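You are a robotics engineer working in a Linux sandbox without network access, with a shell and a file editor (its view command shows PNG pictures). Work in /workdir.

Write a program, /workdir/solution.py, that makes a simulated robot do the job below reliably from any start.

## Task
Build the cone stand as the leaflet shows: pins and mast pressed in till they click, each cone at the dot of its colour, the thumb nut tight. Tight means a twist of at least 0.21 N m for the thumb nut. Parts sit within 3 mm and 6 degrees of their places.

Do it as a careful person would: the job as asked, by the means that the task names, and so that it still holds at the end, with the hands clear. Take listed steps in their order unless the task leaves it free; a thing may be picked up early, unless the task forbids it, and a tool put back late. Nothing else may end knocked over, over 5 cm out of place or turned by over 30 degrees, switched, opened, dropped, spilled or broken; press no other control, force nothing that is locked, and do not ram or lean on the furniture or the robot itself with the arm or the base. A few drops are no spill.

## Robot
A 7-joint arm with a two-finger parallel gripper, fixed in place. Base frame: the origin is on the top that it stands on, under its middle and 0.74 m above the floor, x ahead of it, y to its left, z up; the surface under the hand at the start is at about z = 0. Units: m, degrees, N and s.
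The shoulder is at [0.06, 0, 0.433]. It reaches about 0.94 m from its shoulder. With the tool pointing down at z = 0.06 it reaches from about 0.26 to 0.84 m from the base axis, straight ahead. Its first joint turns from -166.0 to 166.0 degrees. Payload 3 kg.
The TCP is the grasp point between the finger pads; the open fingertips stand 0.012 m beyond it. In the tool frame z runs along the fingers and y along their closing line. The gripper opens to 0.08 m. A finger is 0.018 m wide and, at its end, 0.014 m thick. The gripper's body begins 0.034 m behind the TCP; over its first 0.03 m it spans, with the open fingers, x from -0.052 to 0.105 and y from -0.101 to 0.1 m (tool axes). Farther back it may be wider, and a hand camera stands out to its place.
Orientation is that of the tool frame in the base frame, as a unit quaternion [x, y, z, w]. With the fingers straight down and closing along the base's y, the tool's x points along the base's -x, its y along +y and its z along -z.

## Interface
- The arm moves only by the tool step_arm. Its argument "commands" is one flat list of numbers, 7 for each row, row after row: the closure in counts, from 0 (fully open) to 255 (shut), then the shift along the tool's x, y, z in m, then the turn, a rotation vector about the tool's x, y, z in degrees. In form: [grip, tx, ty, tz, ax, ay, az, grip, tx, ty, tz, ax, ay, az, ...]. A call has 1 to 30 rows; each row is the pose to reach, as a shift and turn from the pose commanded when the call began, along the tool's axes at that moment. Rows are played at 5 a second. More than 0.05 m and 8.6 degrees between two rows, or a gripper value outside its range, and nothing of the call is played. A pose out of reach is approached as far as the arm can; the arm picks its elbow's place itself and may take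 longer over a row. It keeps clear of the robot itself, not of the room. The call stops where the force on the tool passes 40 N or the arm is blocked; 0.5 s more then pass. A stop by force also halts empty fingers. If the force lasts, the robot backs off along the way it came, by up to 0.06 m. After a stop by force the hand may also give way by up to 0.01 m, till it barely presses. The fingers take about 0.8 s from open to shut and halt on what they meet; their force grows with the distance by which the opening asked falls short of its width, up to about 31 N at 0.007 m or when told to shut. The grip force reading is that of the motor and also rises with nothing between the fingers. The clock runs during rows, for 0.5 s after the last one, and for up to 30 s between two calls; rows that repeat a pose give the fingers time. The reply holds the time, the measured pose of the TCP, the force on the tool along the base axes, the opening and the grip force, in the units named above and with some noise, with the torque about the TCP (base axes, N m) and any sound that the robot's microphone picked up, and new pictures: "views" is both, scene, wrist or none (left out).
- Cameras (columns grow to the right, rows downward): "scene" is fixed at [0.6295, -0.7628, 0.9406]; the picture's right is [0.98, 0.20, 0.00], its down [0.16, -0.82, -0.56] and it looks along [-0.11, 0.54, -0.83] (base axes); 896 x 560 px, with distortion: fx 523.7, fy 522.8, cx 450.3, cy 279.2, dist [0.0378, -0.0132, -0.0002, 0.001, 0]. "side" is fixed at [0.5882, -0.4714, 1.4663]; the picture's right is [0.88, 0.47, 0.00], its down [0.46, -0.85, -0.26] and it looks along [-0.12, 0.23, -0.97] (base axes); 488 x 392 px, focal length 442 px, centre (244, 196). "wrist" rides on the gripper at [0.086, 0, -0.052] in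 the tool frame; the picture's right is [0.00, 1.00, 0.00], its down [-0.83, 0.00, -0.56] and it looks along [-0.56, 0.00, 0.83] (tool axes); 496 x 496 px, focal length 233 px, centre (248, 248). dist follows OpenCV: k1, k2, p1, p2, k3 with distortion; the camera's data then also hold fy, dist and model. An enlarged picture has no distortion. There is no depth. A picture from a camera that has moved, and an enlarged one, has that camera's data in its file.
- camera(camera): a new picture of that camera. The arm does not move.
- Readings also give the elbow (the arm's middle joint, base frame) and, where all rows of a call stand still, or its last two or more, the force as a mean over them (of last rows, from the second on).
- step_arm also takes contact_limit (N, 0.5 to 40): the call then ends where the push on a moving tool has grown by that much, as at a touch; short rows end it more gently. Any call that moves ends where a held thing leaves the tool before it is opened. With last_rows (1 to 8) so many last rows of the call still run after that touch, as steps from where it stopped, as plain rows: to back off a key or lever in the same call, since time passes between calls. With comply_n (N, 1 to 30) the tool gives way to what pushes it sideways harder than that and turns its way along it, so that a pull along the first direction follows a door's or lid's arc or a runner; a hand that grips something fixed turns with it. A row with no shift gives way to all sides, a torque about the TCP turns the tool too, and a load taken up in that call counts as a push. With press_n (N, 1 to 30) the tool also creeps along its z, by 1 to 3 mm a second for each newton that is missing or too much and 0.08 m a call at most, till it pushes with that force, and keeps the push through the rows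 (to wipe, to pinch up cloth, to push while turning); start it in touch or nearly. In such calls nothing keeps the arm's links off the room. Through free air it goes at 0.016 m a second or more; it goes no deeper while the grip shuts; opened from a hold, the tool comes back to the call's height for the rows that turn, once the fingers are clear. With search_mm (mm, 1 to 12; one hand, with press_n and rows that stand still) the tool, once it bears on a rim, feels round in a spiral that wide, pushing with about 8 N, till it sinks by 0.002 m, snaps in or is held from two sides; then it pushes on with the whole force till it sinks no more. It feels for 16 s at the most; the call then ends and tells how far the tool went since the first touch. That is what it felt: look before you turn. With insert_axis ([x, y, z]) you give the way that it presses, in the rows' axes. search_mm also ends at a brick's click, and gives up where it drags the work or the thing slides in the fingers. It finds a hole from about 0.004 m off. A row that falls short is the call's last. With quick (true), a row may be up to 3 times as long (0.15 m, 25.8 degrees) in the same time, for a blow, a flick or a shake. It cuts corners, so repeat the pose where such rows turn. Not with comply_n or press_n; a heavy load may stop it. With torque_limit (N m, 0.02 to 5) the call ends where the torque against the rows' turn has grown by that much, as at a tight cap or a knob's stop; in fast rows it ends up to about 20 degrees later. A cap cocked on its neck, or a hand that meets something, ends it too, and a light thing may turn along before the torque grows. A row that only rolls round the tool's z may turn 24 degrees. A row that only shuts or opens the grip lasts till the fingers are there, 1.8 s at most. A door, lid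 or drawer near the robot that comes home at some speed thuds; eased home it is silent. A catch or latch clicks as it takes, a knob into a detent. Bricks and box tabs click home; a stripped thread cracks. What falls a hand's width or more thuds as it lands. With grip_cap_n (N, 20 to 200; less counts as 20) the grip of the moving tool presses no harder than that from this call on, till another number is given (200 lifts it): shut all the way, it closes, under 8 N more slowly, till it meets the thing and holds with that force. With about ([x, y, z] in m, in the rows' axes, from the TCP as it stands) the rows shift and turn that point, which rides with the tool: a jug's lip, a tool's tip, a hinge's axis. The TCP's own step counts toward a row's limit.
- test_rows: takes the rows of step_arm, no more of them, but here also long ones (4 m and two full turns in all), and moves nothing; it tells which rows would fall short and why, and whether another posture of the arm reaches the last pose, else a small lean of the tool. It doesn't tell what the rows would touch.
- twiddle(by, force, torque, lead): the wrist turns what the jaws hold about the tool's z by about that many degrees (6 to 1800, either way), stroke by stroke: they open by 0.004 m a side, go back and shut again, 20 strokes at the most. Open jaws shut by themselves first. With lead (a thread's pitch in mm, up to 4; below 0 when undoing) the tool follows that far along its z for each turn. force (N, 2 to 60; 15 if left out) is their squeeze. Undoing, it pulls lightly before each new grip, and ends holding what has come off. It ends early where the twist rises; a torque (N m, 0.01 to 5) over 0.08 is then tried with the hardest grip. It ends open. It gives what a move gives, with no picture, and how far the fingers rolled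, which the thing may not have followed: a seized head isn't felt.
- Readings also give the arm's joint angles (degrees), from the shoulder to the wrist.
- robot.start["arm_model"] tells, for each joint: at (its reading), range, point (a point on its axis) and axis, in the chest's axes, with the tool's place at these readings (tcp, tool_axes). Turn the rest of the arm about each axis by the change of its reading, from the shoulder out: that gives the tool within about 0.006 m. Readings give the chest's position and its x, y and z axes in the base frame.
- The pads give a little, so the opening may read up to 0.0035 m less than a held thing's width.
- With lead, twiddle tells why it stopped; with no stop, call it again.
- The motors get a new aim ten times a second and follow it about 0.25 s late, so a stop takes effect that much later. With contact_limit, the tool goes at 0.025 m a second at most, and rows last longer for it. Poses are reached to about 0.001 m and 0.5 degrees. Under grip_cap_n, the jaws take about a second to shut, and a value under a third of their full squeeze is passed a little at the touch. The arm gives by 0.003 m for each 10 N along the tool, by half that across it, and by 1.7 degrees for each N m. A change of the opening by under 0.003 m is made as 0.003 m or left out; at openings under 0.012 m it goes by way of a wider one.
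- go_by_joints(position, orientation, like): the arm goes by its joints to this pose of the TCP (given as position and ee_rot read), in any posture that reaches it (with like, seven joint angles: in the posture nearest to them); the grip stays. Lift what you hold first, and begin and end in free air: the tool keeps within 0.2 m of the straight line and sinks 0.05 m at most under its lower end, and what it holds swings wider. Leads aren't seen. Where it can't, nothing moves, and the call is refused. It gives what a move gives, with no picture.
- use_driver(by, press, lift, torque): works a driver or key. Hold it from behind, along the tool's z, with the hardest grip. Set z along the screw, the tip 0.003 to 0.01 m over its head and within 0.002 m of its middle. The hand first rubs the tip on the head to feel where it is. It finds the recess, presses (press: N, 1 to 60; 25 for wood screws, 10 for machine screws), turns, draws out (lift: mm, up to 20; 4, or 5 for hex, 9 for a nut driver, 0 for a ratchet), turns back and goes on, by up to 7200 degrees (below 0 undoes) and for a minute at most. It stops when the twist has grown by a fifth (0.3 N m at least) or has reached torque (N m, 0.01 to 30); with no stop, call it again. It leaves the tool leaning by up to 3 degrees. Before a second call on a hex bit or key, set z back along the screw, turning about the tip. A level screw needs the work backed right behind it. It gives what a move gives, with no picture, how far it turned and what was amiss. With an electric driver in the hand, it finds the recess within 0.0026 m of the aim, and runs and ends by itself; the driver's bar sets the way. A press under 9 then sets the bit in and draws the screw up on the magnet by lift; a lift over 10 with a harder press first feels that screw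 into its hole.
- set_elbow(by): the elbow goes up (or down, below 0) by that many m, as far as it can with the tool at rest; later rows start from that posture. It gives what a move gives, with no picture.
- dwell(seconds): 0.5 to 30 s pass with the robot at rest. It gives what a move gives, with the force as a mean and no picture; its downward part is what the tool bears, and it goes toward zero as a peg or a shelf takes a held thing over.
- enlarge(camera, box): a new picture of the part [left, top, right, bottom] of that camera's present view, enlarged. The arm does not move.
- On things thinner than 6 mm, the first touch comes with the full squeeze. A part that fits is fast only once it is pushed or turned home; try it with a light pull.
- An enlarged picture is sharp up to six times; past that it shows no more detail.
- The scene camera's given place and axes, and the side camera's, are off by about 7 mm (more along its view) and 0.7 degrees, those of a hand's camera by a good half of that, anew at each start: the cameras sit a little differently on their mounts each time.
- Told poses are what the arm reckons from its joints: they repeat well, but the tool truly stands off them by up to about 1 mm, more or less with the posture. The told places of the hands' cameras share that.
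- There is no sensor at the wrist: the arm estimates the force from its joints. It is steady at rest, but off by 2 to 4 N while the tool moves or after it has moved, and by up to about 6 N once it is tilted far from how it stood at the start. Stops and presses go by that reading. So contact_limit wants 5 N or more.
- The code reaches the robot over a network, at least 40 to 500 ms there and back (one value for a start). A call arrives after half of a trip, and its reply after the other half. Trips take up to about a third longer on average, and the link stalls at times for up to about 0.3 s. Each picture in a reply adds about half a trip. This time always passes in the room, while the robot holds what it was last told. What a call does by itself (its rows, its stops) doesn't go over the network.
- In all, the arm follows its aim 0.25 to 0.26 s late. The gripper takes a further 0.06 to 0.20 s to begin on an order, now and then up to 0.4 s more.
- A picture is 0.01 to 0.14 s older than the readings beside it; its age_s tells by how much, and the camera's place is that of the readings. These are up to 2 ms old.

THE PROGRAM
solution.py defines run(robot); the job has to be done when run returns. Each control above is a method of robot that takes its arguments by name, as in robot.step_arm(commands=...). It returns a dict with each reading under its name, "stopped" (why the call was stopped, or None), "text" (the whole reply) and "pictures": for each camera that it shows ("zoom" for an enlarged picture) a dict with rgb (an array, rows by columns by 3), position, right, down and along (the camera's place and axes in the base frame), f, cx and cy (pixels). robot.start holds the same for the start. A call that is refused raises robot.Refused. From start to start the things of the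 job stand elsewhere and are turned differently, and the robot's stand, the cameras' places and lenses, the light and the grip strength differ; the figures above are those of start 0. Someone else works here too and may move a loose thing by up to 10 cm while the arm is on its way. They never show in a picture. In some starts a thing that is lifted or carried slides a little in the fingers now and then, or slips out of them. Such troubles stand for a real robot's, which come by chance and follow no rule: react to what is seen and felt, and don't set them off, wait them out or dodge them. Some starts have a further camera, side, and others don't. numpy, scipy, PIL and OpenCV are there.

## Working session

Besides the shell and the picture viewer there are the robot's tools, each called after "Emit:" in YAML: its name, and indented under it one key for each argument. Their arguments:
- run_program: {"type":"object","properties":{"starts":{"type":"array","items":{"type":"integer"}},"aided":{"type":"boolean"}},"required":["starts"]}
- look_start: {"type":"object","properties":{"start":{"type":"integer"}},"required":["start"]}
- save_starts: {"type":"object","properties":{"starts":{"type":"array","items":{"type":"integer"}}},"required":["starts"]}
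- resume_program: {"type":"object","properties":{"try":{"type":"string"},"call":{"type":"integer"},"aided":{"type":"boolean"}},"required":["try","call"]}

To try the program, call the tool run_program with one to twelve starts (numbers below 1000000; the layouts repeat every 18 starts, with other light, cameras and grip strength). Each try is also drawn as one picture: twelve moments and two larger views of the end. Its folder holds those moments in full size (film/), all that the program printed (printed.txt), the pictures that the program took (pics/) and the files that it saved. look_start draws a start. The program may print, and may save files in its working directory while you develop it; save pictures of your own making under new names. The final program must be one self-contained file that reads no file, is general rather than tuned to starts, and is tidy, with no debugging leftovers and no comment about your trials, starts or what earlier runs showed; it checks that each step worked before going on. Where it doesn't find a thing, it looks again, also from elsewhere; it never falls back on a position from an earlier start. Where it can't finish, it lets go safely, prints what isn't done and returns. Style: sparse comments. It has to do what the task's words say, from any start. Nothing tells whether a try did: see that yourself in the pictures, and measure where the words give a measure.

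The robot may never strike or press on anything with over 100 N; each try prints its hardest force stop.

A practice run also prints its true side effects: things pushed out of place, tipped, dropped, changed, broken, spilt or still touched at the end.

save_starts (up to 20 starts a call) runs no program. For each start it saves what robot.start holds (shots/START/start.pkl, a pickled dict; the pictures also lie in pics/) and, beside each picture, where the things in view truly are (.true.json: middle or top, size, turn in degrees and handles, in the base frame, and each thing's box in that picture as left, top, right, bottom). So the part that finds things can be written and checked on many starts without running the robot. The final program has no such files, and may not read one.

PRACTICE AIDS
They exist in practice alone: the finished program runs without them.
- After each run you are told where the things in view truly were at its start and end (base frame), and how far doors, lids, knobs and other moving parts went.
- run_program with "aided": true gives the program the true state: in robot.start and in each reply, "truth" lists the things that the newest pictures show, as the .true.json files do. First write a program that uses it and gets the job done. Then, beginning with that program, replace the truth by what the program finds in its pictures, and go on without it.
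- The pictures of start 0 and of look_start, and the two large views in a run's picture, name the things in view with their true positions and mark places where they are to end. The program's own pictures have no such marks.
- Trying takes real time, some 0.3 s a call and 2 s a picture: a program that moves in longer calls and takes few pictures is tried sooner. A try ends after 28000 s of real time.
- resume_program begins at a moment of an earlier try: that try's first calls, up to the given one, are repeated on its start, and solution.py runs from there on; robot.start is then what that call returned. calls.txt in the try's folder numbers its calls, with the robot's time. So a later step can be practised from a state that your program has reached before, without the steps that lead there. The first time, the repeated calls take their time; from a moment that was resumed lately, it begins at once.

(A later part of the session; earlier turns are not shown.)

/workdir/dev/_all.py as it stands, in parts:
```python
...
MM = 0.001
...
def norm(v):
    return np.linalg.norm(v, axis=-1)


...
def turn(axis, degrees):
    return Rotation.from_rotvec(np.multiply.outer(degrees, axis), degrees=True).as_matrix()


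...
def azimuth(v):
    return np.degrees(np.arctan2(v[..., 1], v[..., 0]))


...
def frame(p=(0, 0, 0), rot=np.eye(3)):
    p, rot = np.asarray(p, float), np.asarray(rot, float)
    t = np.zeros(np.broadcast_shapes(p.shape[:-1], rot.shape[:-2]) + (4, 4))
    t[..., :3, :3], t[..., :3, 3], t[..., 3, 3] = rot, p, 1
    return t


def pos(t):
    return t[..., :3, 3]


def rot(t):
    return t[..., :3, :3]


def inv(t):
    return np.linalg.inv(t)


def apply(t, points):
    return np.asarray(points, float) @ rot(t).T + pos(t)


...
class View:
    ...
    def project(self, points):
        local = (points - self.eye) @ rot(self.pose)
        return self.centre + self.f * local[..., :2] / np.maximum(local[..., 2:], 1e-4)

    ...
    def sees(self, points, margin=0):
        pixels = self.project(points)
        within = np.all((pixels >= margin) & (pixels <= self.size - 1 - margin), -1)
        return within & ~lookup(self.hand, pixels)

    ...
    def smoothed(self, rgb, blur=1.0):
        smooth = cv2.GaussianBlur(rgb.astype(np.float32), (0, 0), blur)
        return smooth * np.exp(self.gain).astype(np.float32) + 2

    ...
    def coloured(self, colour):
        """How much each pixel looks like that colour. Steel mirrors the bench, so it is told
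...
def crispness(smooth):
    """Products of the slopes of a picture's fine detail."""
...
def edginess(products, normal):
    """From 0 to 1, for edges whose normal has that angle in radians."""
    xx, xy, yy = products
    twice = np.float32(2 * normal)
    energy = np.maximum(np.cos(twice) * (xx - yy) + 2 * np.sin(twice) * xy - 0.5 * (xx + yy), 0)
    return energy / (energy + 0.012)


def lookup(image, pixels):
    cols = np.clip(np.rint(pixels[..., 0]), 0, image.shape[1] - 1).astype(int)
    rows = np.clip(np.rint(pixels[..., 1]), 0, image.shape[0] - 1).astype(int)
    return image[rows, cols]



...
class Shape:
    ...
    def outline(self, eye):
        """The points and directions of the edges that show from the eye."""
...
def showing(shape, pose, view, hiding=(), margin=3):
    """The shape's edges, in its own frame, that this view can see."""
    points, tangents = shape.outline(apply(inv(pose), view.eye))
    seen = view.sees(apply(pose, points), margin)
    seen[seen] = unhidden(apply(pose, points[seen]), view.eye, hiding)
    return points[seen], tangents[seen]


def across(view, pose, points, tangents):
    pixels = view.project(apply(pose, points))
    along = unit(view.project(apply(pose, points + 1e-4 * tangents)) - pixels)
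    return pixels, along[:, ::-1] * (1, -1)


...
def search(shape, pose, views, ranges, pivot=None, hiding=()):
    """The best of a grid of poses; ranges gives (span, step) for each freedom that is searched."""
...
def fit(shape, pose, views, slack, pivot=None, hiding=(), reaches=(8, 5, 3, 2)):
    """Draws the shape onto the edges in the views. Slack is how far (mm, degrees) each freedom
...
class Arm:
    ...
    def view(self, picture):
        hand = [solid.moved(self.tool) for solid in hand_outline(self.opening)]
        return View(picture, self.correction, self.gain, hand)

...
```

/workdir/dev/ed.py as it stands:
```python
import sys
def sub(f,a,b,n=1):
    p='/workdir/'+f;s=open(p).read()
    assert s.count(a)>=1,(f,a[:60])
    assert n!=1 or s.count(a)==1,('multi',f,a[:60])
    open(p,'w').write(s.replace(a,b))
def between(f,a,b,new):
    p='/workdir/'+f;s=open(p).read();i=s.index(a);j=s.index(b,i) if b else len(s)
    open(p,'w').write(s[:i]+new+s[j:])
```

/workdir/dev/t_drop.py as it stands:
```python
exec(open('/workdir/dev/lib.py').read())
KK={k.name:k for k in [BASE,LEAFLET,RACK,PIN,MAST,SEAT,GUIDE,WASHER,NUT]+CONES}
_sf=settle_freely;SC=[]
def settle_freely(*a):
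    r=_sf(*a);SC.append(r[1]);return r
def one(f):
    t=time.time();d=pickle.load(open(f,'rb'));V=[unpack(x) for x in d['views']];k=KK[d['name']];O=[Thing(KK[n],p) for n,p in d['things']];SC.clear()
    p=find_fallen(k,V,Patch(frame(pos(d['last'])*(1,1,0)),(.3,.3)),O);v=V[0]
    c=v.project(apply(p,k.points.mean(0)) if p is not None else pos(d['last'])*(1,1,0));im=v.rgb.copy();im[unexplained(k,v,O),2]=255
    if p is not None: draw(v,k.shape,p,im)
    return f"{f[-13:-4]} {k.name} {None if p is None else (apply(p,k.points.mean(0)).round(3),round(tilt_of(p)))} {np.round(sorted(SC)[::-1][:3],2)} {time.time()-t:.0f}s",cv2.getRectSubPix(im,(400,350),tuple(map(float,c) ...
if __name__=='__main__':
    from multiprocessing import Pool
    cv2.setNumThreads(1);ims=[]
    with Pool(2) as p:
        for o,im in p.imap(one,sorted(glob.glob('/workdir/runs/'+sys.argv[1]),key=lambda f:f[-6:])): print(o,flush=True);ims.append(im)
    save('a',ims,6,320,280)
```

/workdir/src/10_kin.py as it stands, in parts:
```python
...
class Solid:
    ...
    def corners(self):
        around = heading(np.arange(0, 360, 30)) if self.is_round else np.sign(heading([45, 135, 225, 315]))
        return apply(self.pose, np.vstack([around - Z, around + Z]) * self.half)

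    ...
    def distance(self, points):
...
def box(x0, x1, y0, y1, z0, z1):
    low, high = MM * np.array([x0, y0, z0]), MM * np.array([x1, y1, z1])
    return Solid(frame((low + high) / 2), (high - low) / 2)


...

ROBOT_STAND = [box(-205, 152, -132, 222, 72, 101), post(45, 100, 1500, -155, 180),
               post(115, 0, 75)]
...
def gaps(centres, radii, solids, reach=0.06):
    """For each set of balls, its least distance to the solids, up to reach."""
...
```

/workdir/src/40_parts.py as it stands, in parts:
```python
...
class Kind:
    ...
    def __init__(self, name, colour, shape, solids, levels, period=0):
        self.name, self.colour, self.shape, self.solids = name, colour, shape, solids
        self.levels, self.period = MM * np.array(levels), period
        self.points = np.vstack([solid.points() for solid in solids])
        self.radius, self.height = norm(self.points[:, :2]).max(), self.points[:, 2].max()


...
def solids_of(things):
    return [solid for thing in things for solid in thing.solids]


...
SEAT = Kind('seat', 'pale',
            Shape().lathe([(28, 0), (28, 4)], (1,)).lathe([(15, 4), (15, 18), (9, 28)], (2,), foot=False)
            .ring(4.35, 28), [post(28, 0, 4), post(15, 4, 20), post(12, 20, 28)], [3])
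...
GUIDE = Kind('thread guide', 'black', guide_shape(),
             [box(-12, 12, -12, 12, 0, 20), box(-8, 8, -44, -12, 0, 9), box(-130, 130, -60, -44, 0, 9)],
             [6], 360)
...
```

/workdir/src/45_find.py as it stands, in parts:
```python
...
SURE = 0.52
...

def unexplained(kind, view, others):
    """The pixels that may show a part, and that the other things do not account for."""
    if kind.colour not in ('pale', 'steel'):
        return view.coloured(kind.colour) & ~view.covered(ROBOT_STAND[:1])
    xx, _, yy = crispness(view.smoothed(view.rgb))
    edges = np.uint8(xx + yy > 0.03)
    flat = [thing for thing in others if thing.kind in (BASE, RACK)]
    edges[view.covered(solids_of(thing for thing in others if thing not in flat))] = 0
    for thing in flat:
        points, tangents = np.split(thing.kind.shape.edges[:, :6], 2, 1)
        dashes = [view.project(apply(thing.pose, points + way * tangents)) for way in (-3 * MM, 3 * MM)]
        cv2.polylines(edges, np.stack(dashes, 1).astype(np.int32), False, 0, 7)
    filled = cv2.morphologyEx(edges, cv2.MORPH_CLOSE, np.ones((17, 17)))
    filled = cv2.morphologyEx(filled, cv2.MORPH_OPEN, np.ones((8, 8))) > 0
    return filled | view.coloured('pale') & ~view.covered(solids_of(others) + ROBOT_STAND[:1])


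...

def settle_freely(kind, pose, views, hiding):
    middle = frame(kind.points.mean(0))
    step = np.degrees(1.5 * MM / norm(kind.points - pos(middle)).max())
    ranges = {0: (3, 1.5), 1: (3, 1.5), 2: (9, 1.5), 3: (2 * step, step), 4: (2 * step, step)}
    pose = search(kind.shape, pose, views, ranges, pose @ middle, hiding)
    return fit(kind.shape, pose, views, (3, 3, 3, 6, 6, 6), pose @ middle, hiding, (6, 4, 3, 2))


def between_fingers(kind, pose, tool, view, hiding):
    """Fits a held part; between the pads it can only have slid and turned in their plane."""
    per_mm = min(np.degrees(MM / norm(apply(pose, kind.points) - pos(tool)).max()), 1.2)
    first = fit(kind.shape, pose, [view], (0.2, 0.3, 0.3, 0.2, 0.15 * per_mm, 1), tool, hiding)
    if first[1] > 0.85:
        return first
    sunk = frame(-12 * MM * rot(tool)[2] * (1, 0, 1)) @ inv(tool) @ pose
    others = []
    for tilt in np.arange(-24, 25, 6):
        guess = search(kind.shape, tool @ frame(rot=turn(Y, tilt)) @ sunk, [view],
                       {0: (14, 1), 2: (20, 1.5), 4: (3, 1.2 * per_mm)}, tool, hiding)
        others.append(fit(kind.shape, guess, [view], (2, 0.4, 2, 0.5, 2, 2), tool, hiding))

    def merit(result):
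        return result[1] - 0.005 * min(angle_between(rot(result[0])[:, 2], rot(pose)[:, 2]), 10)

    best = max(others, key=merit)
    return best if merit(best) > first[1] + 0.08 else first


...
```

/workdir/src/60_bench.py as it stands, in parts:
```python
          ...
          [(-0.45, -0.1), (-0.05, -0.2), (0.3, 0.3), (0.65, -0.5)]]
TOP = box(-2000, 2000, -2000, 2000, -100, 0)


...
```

View /workdir/v/a.png

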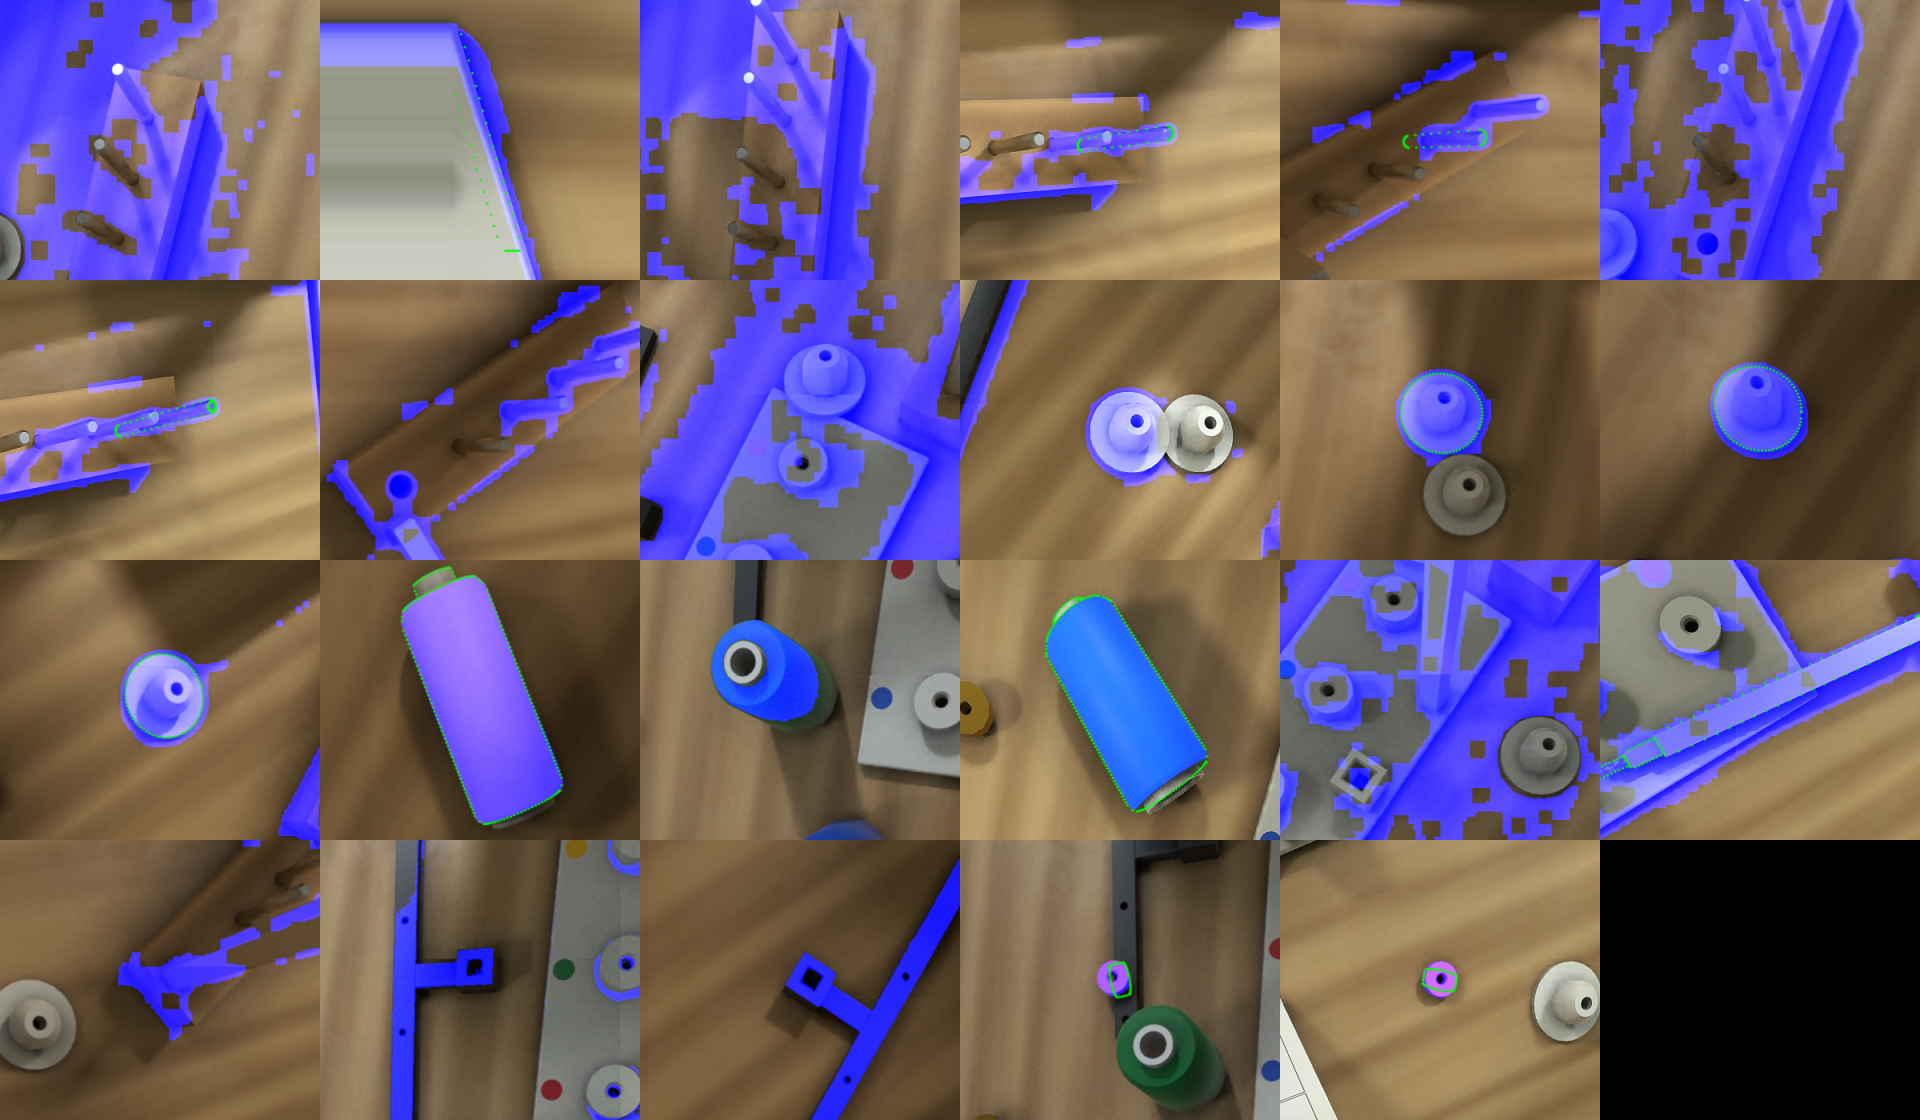

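```bash
cd /workdir && python - <<'EOF'
import sys;sys.path.insert(0,'dev')
from ed import *
between('src/45_find.py','def unexplained','def settle_freely','''def strange_edges(view, others, tolerance):
    """For twelve directions, the edges in the view that the other things do not account for."""
    known = np.uint8(view.hand)
    for thing in others:
        points, tangents = showing(thing.kind.shape, thing.pose, view)
        ends = [view.project(apply(thing.pose, points + way * MM * tangents)) for way in (-3, 3)]
        cv2.polylines(known, np.stack(ends, 1).astype(np.int32), False, 1, 5)
    products, spread = crispness(view.smoothed(view.rgb)), np.ones((2 * tolerance + 1,) * 2)
    return np.array([cv2.dilate(np.uint8(255 * edginess(products, angle)) * (1 - known), spread)
                     for angle in np.radians(np.arange(0, 180, 15))])


def attitudes(kind):
    """The ways in which a part may rest: upright, on its side, or propped on something."""
    step = np.degrees(4 * MM / norm(kind.points - kind.middle).max())
    props = min(2.5 * step, 12) * np.arange(-3, 4)
    tilts = [0, *(props + (128 if kind is SEAT else 91))]
    if kind.height < kind.radius + MM:
        tilts += [*props[4:], 180]
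    for tilt in tilts:
        count = 360 / step * (1 if kind is GUIDE else np.sin(np.radians(tilt))) + 6 * bool(kind.period)
        yield from turn(Z, np.linspace(0, 360, int(count) + 1, False)) @ turn(X, tilt)


def find_fallen(kind, views, patch, others):
    """The pose of a part that has come to rest on the patch in any way, or None."""
    size, known = 2.5 * MM, solids_of(others) + ROBOT_STAND[:1]
    cells = patch.cells(size)
    ground, likely = np.zeros(cells.shape[:2]), np.zeros(cells.shape[:2], bool)
    for solid in known[:-1]:
        top = solid.corners()[:, 2].max()
        ground = np.maximum(ground, top * (solid.distance(cells + pos(solid.pose) * Z) < 0))
    colours = [~v.coloured('wood') if kind.colour == 'steel' else v.coloured(kind.colour) for v in views]
    for rise in np.arange(4, 50, 4) * MM:
        at = cells + (ground + rise)[..., None] * Z
        likely |= sum(v.sees(at) & lookup(c, v.project(at)) for v, c in zip(views, colours)) >= 3
    edges = [strange_edges(v, others, int(v.f / norm(v.eye - pos(patch.pose)) * 1.4 * MM)) for v in views]
    tiles, tried = np.indices(ground.shape).T.reshape(-1, 2), []
    for attitude in attitudes(kind):
        anywhere = kind.colour == 'steel' and attitude[2, 2] > 0.99
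        spots = np.argwhere((likely | anywhere) & (ground < 0.04))
        around = (kind.points - kind.middle) @ attitude.T
        under = around[np.argsort(around[:, 2])[:len(around) // 2]]
        tile_of = spots // 40 @ (1000, 1)
        for rows in (spots[tile_of == tile] for tile in np.unique(tile_of)):
            heights = np.max(lookup(ground, rows[:, None, ::-1] + under[:, :2] / size) - under[:, 2], 1)
            poses = frame(cells[tuple(rows.T)] + heights[:, None] * Z - attitude @ kind.middle, attitude)
            merit = sum(evidence(kind.shape, poses, *pair) for pair in zip(views, edges))
            tried.append((merit.max(), poses[merit.argmax()].copy()))
    tried.sort(key=lambda result: -result[0])
    fits = [settle_freely(kind, pose, views, known) for _, pose in tried[:12]]
    for pose, score in sorted(fits, key=lambda result: -result[1]):
        points = apply(pose, kind.points)
        if score > SURE and abs(gaps(points[None], 0 * points[:, 0], known + [TOP])) < 4 * MM:
            return pose
    return None


def evidence(shape, poses, view, edges):
    """How much speaks for each of the poses, which differ only in place."""
    middle = poses[len(poses) // 2]
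    points, tangents = shape.outline(apply(inv(middle), view.eye))
    pick = np.linspace(0, len(points) - 1, 40).astype(int)
    normals = across(view, middle, points[pick], tangents[pick])[1]
    pixels = view.project(pos(poses)[:, None] + points[pick] @ rot(middle).T)
    cols, rows = np.moveaxis(np.clip(np.rint(pixels), 0, view.size - 1).astype(int), 2, 0)
    return edges[np.rint(azimuth(normals) / 15).astype(int) % 12, rows, cols].mean(1)


''')
sub('src/45_find.py','    tiles, tried = np.indices(ground.shape).T.reshape(-1, 2), []\n','    tried = []\n')
between('src/45_find.py','def settle_freely','def between_fingers','''def settle_freely(kind, pose, views, hiding):
    middle = frame(kind.middle)
    step = np.degrees(1.5 * MM / norm(kind.points - kind.middle).max())
    ranges = {0: (3, 1.5), 1: (3, 1.5), 2: (6, 1.5), 3: (3 * step, step), 4: (2 * step, step)}
    pose = search(kind.shape, pose, views, ranges, pose @ middle, hiding)
    return fit(kind.shape, pose, views, (3, 3, 3, 6, 6, 6), pose @ middle, hiding, (6, 4, 3, 2))


''')
sub('src/40_parts.py','''        self.radius, self.height =''','''        self.middle = self.points.mean(0)
        self.radius, self.height =''')
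sub('src/60_bench.py','TOP = box(-2000, 2000, -2000, 2000, -100, 0)\n','')
sub('src/10_kin.py','ROBOT_STAND = [','TOP = box(-2000, 2000, -2000, 2000, -100, 0)\nROBOT_STAND = [')
sub('dev/t_drop.py',';im[unexplained(k,v,O),2]=255','')
sub('dev/t_drop.py','(.3,.3)','(.2,.2)')
EOF
timeout 570 python dev/t_drop.py '013*/drop*[3-9].pkl'; cp v/a.png v/b.png;  timeout 400 python dev/t_drop.py '013*6/drop*2.pkl'
```

```text
00/drop04 seat (array([ 0.349, -0.068,  0.019]), 12) [0.76 0.75 0.75] 24s
16/drop04 seat (array([0.274, 0.161, 0.014]), 5) [0.85 0.85 0.85] 18s
10/drop04 seat (array([0.345, 0.052, 0.013]), 0) [0.82 0.82 0.82] 21s
10/drop05 seat (array([0.345, 0.052, 0.013]), 0) [0.83 0.8  0.8 ] 21s
10/drop06 seat (array([0.245, 0.255, 0.013]), 0) [0.83 0.83 0.83] 21s
10/drop08 yellow cone (array([0.796, 0.161, 0.023]), 92) [0.85 0.85 0.85] 19s
00/drop09 green cone (array([ 0.509, -0.334,  0.059]), 0) [0.88 0.88 0.88] 19s
16/drop09 green cone None [0.87 0.87 0.87] 18s
00/drop13 thread guide (array([ 0.373, -0.253,  0.006]), 1) [0.82 0.82 0.82] 67s
10/drop13 thread guide (array([0.586, 0.121, 0.005]), 0) [0.83 0.83 0.83] 66s
00/drop14 washer (array([ 0.428, -0.327,  0.014]), 178) [0.92 0.91 0.91] 5s
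16/drop14 washer (array([0.48 , 0.438, 0.004]), 177) [0.96 0.95 0.92] 4s
16/drop02 pin None [0.41 0.38 0.37] 21s
16/drop12 mast (array([0.4  , 0.32 , 0.017]), 90) [0.66 0.65 0.65] 76s
```

```bash
cd /workdir && wc -l src/*.py dev/*.py && cat dev/build.sh && cat src/00_head.py src/10_kin.py src/20_view.py
```

```text
run 012 (22,26,28,29,32,33,34,35 aided, full flow v1): 32,33 complete; 4 killed in survey; 26 go_by_joints refused; 29 no route; pins sometimes 1-2mm high after snap
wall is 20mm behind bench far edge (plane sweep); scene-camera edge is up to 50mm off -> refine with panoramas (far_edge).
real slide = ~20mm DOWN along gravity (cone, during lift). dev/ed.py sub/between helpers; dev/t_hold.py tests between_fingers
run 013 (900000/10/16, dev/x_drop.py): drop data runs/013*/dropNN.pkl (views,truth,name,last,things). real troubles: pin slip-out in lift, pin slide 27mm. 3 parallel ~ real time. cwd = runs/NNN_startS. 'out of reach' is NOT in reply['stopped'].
   109 src/00_head.py
   201 src/10_kin.py
   131 src/20_view.py
   219 src/30_shape.py
   112 src/40_parts.py
   236 src/45_find.py
   209 src/50_arm.py
   195 src/60_bench.py
   181 src/70_plan.py
   292 src/80_job.py
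  1885 dev/_all.py
     9 dev/ed.py
    49 dev/geo.py
    16 dev/lay.py
    40 dev/lib.py
    17 dev/mont.py
    17 dev/t_drop.py
    21 dev/t_find.py
    14 dev/t_follow.py
    27 dev/t_hold.py
    21 dev/t_mem.py
    45 dev/t_plan.py
    18 dev/t_rand.py
    16 dev/tri.py
    25 dev/x_drop.py
    36 dev/x_exp1.py
     7 dev/x_exp2.py
    33 dev/x_geo.py
    66 dev/x_log.py
    25 dev/x_survey.py
  4272 total
#!/bin/bash
cd /workdir; cat src/*.py "$@" > solution.py; python -m py_compile solution.py; wc -l solution.py; date
"""Builds the cone stand: pins, seats, cones, mast, thread guide, washer, thumb nut."""
import itertools

import cv2
import numpy as np
from scipy import ndimage
from scipy.optimize import least_squares
from scipy.spatial.transform import Rotation

MM = 0.001
X, Y, Z = np.eye(3)
DOWN = np.diag([-1.0, 1.0, -1.0])


class Trouble(Exception):
    """A step did not work out."""


# ---------------------------------------------------------------- geometry

def norm(v):
    return np.linalg.norm(v, axis=-1)


def unit(v):
    v = np.asarray(v, float)
    return v / np.maximum(norm(v), 1e-12)[..., None]


def turn(axis, degrees):
    return Rotation.from_rotvec(np.multiply.outer(degrees, axis), degrees=True).as_matrix()


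def heading(degrees):
    a = np.radians(degrees)
    return np.stack([np.cos(a), np.sin(a), 0 * a], -1)


def azimuth(v):
    return np.degrees(np.arctan2(v[..., 1], v[..., 0]))


def wrap(degrees, period=360):
    return (degrees + period / 2) % period - period / 2


def angle_between(a, b):
    return np.degrees(np.arctan2(norm(np.cross(a, b)), np.sum(a * b, -1)))


def frame(p=(0, 0, 0), rot=np.eye(3)):
    p, rot = np.asarray(p, float), np.asarray(rot, float)
    t = np.zeros(np.broadcast_shapes(p.shape[:-1], rot.shape[:-2]) + (4, 4))
    t[..., :3, :3], t[..., :3, 3], t[..., 3, 3] = rot, p, 1
    return t


def pos(t):
    return t[..., :3, 3]


def rot(t):
    return t[..., :3, :3]


def inv(t):
    return np.linalg.inv(t)


def apply(t, points):
    return np.asarray(points, float) @ rot(t).T + pos(t)


def shifted(t, by):
    return frame(pos(t) + by, rot(t))


def upright(x, y, z=0.0, yaw=0.0):
    return frame((x, y, z), turn(Z, yaw))


def yaw_of(t):
    return azimuth(t[..., :3, 0])


def tilt_of(t):
    return angle_between(t[..., :3, 2], Z)


def rotvec(r):
    return Rotation.from_matrix(r).as_rotvec(degrees=True)


def twist(v):
    """The frame shifted by v[:3] in mm and turned by v[3:] in degrees."""
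    v = np.asarray(v, float)
    return frame(v[..., :3] * MM, Rotation.from_rotvec(v[..., 3:], degrees=True).as_matrix())


def between(a, b, shares):
    shares = np.asarray(shares, float)
    return frame(pos(a) + shares[..., None] * (pos(b) - pos(a)),
                 rot(a) @ turn(rotvec(rot(a).T @ rot(b)), shares))


def swing(a, b):
    """The shortest rotation that takes direction a to direction b."""
    return turn(unit(np.cross(a, b)), angle_between(a, b))


# ---------------------------------------------------------------- the arm's kinematics and shape

SHOULDER = np.array([0.06, 0.0, 0.433])
LINKS = [(0.06, 0.433, 0), (0, 0, -90), (0, 0.316, 90), (0.0825, 0, 90),
         (-0.0825, 0.384, -90), (0, 0, 90), (0.088, 0, 90)]
FLANGE = frame((0, 0, 0.207), turn(Z, 135))
JOINT_SIGN = np.array([1, 1, 1, -1, 1, -1, 1])
JOINT_ZERO = np.array([0, 0, 0, 0, 0, 180, 45])
JOINT_LOW = np.array([-164, -99, -164, 27, -164, -33, -209])
JOINT_HIGH = np.array([164, 99, 164, 174, 164, 179, 119])
LAST_JOINTS = np.arange(JOINT_LOW[6] + 4.0, JOINT_HIGH[6], 8)
CAMERA_MOUNT = frame((0.0862, -0.0008, -0.0511), turn(Y, -34.2) @ turn(Z, 90))

# Balls (x, y, z, radius in mm) that cover each link.
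LINK_BALLS = {
    2: [(0, 0, -140, 60), (0, 0, -80, 60), (40, 20, -30, 60), (82, 55, 0, 57)],
    3: [(0, 0, 0, 58), (0, 0, 55, 57), (-45, 35, 25, 58), (-82, 90, 0, 58)],
    4: [(0, 0, -240, 57), (0, 20, -190, 55), (0, 65, -140, 38), (0, 85, -95, 34),
        (0, 90, -55, 40), (0, 80, 0, 54), (0, 35, 0, 56)],
    5: [(0, 0, 8, 54), (45, 5, 8, 54), (88, 40, 0, 50), (88, 0, 5, 52), (88, -35, 0, 48)],
    6: [(0, 0, 65, 47), (0, 0, 88, 47), (25, 50, 82, 26), (50, 25, 82, 26),
        (45, 68, 86, 21), (68, 45, 86, 21)],
}
PALM_BALLS = MM * np.array(
    [(x, y, -44, 10) for x in (-9, 9) for y in np.linspace(-91, 91, 19)]
    + [(0, y, -60, 22) for y in np.linspace(-82, 82, 11)]
    + [(0, y, -82, 26) for y in np.linspace(-80, 80, 9)]
    + [(0, y, -104, 30) for y in np.linspace(-76, 76, 7)]
    + [(x, y, z, 10) for x in (-13, 13) for y in (-93, 93) for z in (-60, -76, -92)]
    + [(0, 88, -125, 18)]
    + [(-42, y, z, 13) for y in (-9, 9) for z in (-60, -81)]
    + [(94, 0, -64, 22), (70, 0, -77, 12), (54, 0, -85, 12), (38, 0, -92, 12)])


def finger_balls(opening):
    one = [(-3, 7, 4, 7), (3, 7, 4, 7), (-3, 7, -4, 7), (3, 7, -4, 7),
           (0, 13, -16, 10), (0, 16, -28, 11)]
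    return MM * np.array([(x, side * (y + opening / 2 / MM), z, r)
                          for side in (-1, 1) for x, y, z, r in one])


def link_frames(joints):
    """Frames of the seven links and the tool, for any array of joint readings."""
    angles = np.radians(np.asarray(joints, float) * JOINT_SIGN + JOINT_ZERO)
    t, frames = np.eye(4), []
    for i, (a, d, alpha) in enumerate(LINKS):
        c, s = np.cos(angles[..., i]), np.sin(angles[..., i])
        spin = np.zeros(c.shape + (4, 4)) + frame((0, 0, d))
        spin[..., 0, 0], spin[..., 0, 1], spin[..., 1, 0], spin[..., 1, 1] = c, -s, s, c
        t = t @ frame((a, 0, 0), turn(X, alpha)) @ spin
        frames.append(t)
    return frames + [t @ FLANGE]


def postures(tool, last):
    """Both wrist branches that reach the tool poses with the given last joint; NaN if none."""
    shape = np.broadcast_shapes(tool.shape[:-2], np.shape(last))
    t7 = np.broadcast_to(tool @ inv(FLANGE), shape + (4, 4)).reshape(-1, 4, 4)
    q7 = np.broadcast_to(last, shape).ravel() + JOINT_ZERO[6]
    r6 = rot(t7) @ turn(Z, -q7) @ turn(X, -90)
    v = np.einsum('nij,ni->nj', r6, SHOULDER - pos(t7) + 0.088 * r6[:, :, 0])
    upper, fore = np.hypot(0.0825, 0.316), np.hypot(0.0825, 0.384)
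    cosine = (upper ** 2 + fore ** 2 - np.sum(v * v, 1)) / (2 * upper * fore)
    q4 = (np.arccos(np.clip(cosine, -1, 1)) - np.pi
          - np.arctan2(0.0825, 0.316) - np.arctan2(0.0825, 0.384))
    dx = 0.0825 - 0.0825 * np.cos(q4) - 0.316 * np.sin(q4)
    dy = 0.0825 * np.sin(q4) - 0.316 * np.cos(q4) - 0.384
    sine = v[:, 2] / dx
    first = np.arcsin(np.clip(sine, -1, 1))
    found = []
    for q5 in (first, np.where(first > 0, np.pi, -np.pi) - first):
        q6 = np.arctan2(dy, dx * np.cos(q5)) - np.arctan2(v[:, 1], v[:, 0])
        d4, d5, d6 = np.degrees([q4, q5, q6])
        r3 = (r6 @ turn(Z, -d6) @ turn(X, -90) @ turn(Z, -d5) @ turn(X, 90)
              @ turn(Z, -d4) @ turn(X, -90))
        side = np.where(r3[:, 2, 0] <= 0, 1, -1)
        q1 = np.arctan2(side * r3[:, 1, 2], side * r3[:, 0, 2])
        q2 = side * np.arccos(np.clip(r3[:, 2, 2], -1, 1))
        q3 = np.arctan2(side * r3[:, 2, 1], -side * r3[:, 2, 0])
        q = np.stack([*np.degrees([q1, q2, q3]), d4, d5, (d6 + 60) % 360 - 60, q7], -1)
        q = (q - JOINT_ZERO) * JOINT_SIGN
        q[(abs(cosine) > 1) | (abs(sine) > 1) | (joint_room(q) < 0)] = np.nan
        found.append(q.reshape(shape + (7,)))
    return np.stack(found, -2)


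def joint_room(joints):
    return np.minimum(joints - JOINT_LOW, JOINT_HIGH - joints).min(-1)


def awkwardness(joints):
    room = np.minimum(joints - JOINT_LOW, JOINT_HIGH - joints)
    near_limit = np.clip(1 - room / [25, 20, 25, 12, 25, 20, 30], 0, 1) ** 2
    cost = (joints[..., 2] / 45) ** 2 + (joints[..., 4] / 110) ** 2 + 4 * near_limit.sum(-1)
    return np.nan_to_num(cost, nan=np.inf)


def easy_posture(tools):
    """The least awkward posture for each tool pose, and its awkwardness."""
    tools = np.asarray(tools).reshape(-1, 4, 4)
    last, rows = LAST_JOINTS, np.arange(len(tools))
    for span in (7, 1, 0):
        found = postures(tools[:, None], last).reshape(len(tools), -1, 7)
        best = found[rows, awkwardness(found).argmin(1)]
        last = np.nan_to_num(best[:, 6:]) + np.linspace(-span, span, 9)
    return best, awkwardness(best)


def follow(joints, tools, rounds=5):
    """The postures that the arm glides into on its way to nearby poses; NaN where it can't."""
    q = np.nan_to_num(joints)
    for _ in range(rounds):
        frames = link_frames(q)
        miss = np.concatenate([pos(tools) - pos(frames[7]), 0.3 * np.radians(
            rotvec(rot(tools) @ np.swapaxes(rot(frames[7]), 1, 2)))], 1)
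        jac = np.stack([np.concatenate([np.cross(f[:, :3, 2], pos(frames[7]) - pos(f)),
                                        0.3 * f[:, :3, 2]], 1) for f in frames[:7]], 2) * JOINT_SIGN
        back = np.swapaxes(jac, 1, 2)
        step = back @ np.linalg.solve(jac @ back + 1e-4 * np.eye(6), miss[..., None])
        q = np.clip(q + np.clip(np.degrees(step[..., 0]), -20, 20), JOINT_LOW + 1, JOINT_HIGH - 1)
    q[(norm(miss) > MM) | np.isnan(joints).any(1)] = np.nan
    return q


def placed_balls(frames, balls):
    centres = balls[:, :3] @ np.swapaxes(rot(frames), -1, -2) + pos(frames)[..., None, :]
    return centres, balls[:, 3]


def arm_balls(joints):
    frames = link_frames(joints)
    parts = [placed_balls(frames[i], MM * np.array(b)) for i, b in LINK_BALLS.items()]
    return np.concatenate([c for c, _ in parts], -2), np.concatenate([r for _, r in parts])


class Solid:
    """A box, or a cylinder round its z, that the robot has to keep off."""

    def __init__(self, pose, half, is_round=False):
        self.pose, self.half, self.is_round = pose, np.asarray(half, float), is_round

    def moved(self, pose):
        return Solid(pose @ self.pose, self.half, self.is_round)

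    def corners(self):
        around = heading(np.arange(0, 360, 30)) if self.is_round else np.sign(heading([45, 135, 225, 315]))
        return apply(self.pose, np.vstack([around - Z, around + Z]) * self.half)

    def points(self):
        """Points all over it, about a centimetre apart."""
        x, y, z = (np.linspace(-1, 1, int(half / (6 * MM)) + 2) for half in self.half)
        around = heading(np.arange(0, 360, 30))[:, :2] if self.is_round else itertools.product(x, y)
        return apply(self.pose, np.array([(*xy, up) for xy in around for up in z]) * self.half)

    def distance(self, points):
        d = abs((points - pos(self.pose)) @ rot(self.pose))
        if self.is_round:
            d = [np.hypot(d[..., 0], d[..., 1]) - self.half[0], d[..., 2] - self.half[2]]
        else:
            d = [d[..., i] - self.half[i] for i in range(3)]
        outside = np.sqrt(sum(np.maximum(e, 0) ** 2 for e in d))
        return outside + np.minimum(np.maximum.reduce(d), 0)


def box(x0, x1, y0, y1, z0, z1):
    low, high = MM * np.array([x0, y0, z0]), MM * np.array([x1, y1, z1])
    return Solid(frame((low + high) / 2), (high - low) / 2)


def post(radius, z0, z1, x=0, y=0):
    return Solid(frame(MM * np.array([x, y, (z0 + z1) / 2])),
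                 MM * np.array([radius, radius, (z1 - z0) / 2]), True)


def hand_outline(opening):
    """What the hand's own camera sees of the fingers and the palm."""
    y = opening / 2 / MM
    finger = [box(-9, 9, y + 1, y + 14, -8, 11), box(-10, 10, y + 3, y + 18, -16, -8),
              box(-10, 10, y + 3, y + 27, -36, -16)]
    return (finger + [solid.moved(frame(rot=turn(Z, 180))) for solid in finger]
            + [box(-20, 20, -101, 101, -62, -34)])


TOP = box(-2000, 2000, -2000, 2000, -100, 0)
ROBOT_STAND = [box(-205, 152, -132, 222, 72, 101), post(45, 100, 1500, -155, 180),
               post(115, 0, 75)]
ROBOT_TRUNK = [post(90, 100, 240, 50), post(125, 240, 500, 60)]


def gaps(centres, radii, solids, reach=0.06):
    """For each set of balls, its least distance to the solids, up to reach."""
    least = np.full(len(centres), reach)
    middle = centres.mean(1)
    size = (norm(centres - middle[:, None]) + radii).max(1)
    for solid in solids:
        near = solid.distance(middle) - size < least
        if near.any():
            least[near] = np.minimum(least[near], (solid.distance(centres[near]) - radii).min(1))
    return least

# ---------------------------------------------------------------- pictures

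WOOD = np.log([150.0, 120.0, 84.0])
# Ranges of redness, yellowness and lightness.
COLOURS = {
    'wood': [(0.12, 0.38), (0.22, 0.62), (-1.3, 9)],
    'pale': [(-0.07, 0.09), (-0.05, 0.17), (-0.75, 9)],
    'black': [(-0.2, 0.1), (-0.25, 0.14), (-9, -0.4)],
    'yellow': [(0.1, 0.4), (0.85, 9), (-1.2, 9)],
    'green': [(-9, -0.45), (0.2, 9), (-1.8, 9)],
    'red': [(0.75, 9), (-0.6, 0.25), (-1.6, 9)],
    'blue': [(-9, -0.1), (-9, -0.4), (-1.6, 9)],
    'orange': [(0.4, 1.0), (0.35, 9), (-1.2, 9)],
    'brass': [(0.05, 0.42), (0.62, 9), (-1.8, 9)],
}


class View:
    """A picture with its camera. Colours are balanced by the gain of that camera."""

    def __init__(self, picture, correction=np.eye(4), gain=np.zeros(3), hand=()):
        self.f, self.centre = picture['f'], np.array([picture['cx'], picture['cy']]) - 0.5
        self.rgb = np.asarray(picture['rgb'], np.uint8)
        if picture.get('dist') is not None:
            ideal = np.array([[self.f, 0, self.centre[0]], [0, self.f, self.centre[1]], [0, 0, 1]])
            real = ideal.copy()
            real[1, 1] = picture.get('fy', self.f)
            self.rgb = cv2.undistort(self.rgb, real, np.array(picture['dist'], float), None, ideal)
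        self.size = np.array(self.rgb.shape[1::-1])
        axes = np.array([picture[k] for k in ('right', 'down', 'along')], float).T
        self.told = frame(picture['position'], Rotation.from_matrix(axes).as_matrix())
        self.pose, self.gain = self.told @ correction, gain
        self.hand = self.covered(hand)

    @property
    def eye(self):
        return pos(self.pose)

    def depth(self, points):
        return (points - self.eye) @ self.pose[:3, 2]

    def project(self, points):
        local = (points - self.eye) @ rot(self.pose)
        return self.centre + self.f * local[..., :2] / np.maximum(local[..., 2:], 1e-4)

    def rays(self, pixels):
        flat = (np.asarray(pixels, float) - self.centre) / self.f
        return unit(flat @ rot(self.pose)[:, :2].T + self.pose[:3, 2])

    def sees(self, points, margin=0):
        pixels = self.project(points)
        within = np.all((pixels >= margin) & (pixels <= self.size - 1 - margin), -1)
        return within & ~lookup(self.hand, pixels)

    def covered(self, solids):
        mask = np.zeros(self.rgb.shape[:2], np.uint8)
        for corners in (solid.corners() for solid in solids):
            if self.depth(corners).min() > 5 * MM:
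                hull = cv2.convexHull(self.project(corners).astype(np.int32))
                cv2.fillConvexPoly(mask, hull, 1)
        return cv2.dilate(mask, np.ones((7, 7))) > 0

    def window(self, pixels, margin):
        """The part of the picture round the pixels, and its top left corner."""
        pixels = pixels.reshape(-1, 2)
        low = np.clip(pixels.min(0) - margin, 0, self.size - 16).astype(int)
        high = np.clip(pixels.max(0) + margin + 1, low + 16, self.size).astype(int)
        return self.rgb[low[1]:high[1], low[0]:high[0]], low

    def smoothed(self, rgb, blur=1.0):
        smooth = cv2.GaussianBlur(rgb.astype(np.float32), (0, 0), blur)
        return smooth * np.exp(self.gain).astype(np.float32) + 2

    def balance(self):
        """The gain that gives the bench its usual colour."""
        logs = np.log(self.smoothed(self.rgb)[::4, ::4])
        rays = self.rays(4 * np.stack(np.indices(logs.shape[:2])[::-1], -1))
        near = norm(self.eye - rays * self.eye[2] / np.minimum(rays[..., 2:], -1e-3)) < 1
        red, yellow, light = tones(logs)
        warmth, lit = red + yellow, light > -1.2
        wood = near & lit & (warmth > min(np.percentile(warmth[lit], 10), 0.1) + 0.33)
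        return WOOD - np.median(logs[wood], 0) + self.gain if wood.any() else self.gain

    def coloured(self, colour):
        """How much each pixel looks like that colour. Steel mirrors the bench, so it is told
        by its sharp upright edges."""
        smooth = self.smoothed(self.rgb)
        if colour != 'steel':
            limits = zip(tones(np.log(smooth)), COLOURS[colour])
            return np.all([(low < tone) & (tone < high) for tone, (low, high) in limits], 0)
        up = rot(self.pose)[2]
        x, y = (np.float32(self.f * up[i] - (np.arange(self.size[i]) - self.centre[i]) * up[2])
                for i in (0, 1))
        return cv2.dilate(edginess(crispness(smooth), np.arctan2(x, -y[:, None])), np.ones((5, 5)))


def tones(logs):
    """Redness, yellowness and lightness; the last is zero for the bench's wood."""
    r, g, b = np.moveaxis(logs, -1, 0)
    return r - g, g - b, np.maximum(np.maximum(r, g), b) - float(WOOD[0])


def vivid(smooth):
    roots = np.sqrt(smooth)
    return 2 * roots - 1.2 * roots.mean(-1, keepdims=True)


def crispness(smooth):
    """Products of the slopes of a picture's fine detail."""
    products = 0
    for plane in cv2.split(vivid(smooth)):
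        detail = plane - 0.9 * cv2.GaussianBlur(plane, (0, 0), 2.5)
        gx, gy = (cv2.Sobel(detail, cv2.CV_32F, *order, scale=0.25) for order in ((1, 0), (0, 1)))
        products += cv2.merge([gx * gx, gx * gy, gy * gy])
    return cv2.split(cv2.GaussianBlur(products, (0, 0), 0.8))


def edginess(products, normal):
    """From 0 to 1, for edges whose normal has that angle in radians."""
    xx, xy, yy = products
    twice = np.float32(2 * normal)
    energy = np.maximum(np.cos(twice) * (xx - yy) + 2 * np.sin(twice) * xy - 0.5 * (xx + yy), 0)
    return energy / (energy + 0.012)


def lookup(image, pixels):
    cols = np.clip(np.rint(pixels[..., 0]), 0, image.shape[1] - 1).astype(int)
    rows = np.clip(np.rint(pixels[..., 1]), 0, image.shape[0] - 1).astype(int)
    return image[rows, cols]
```

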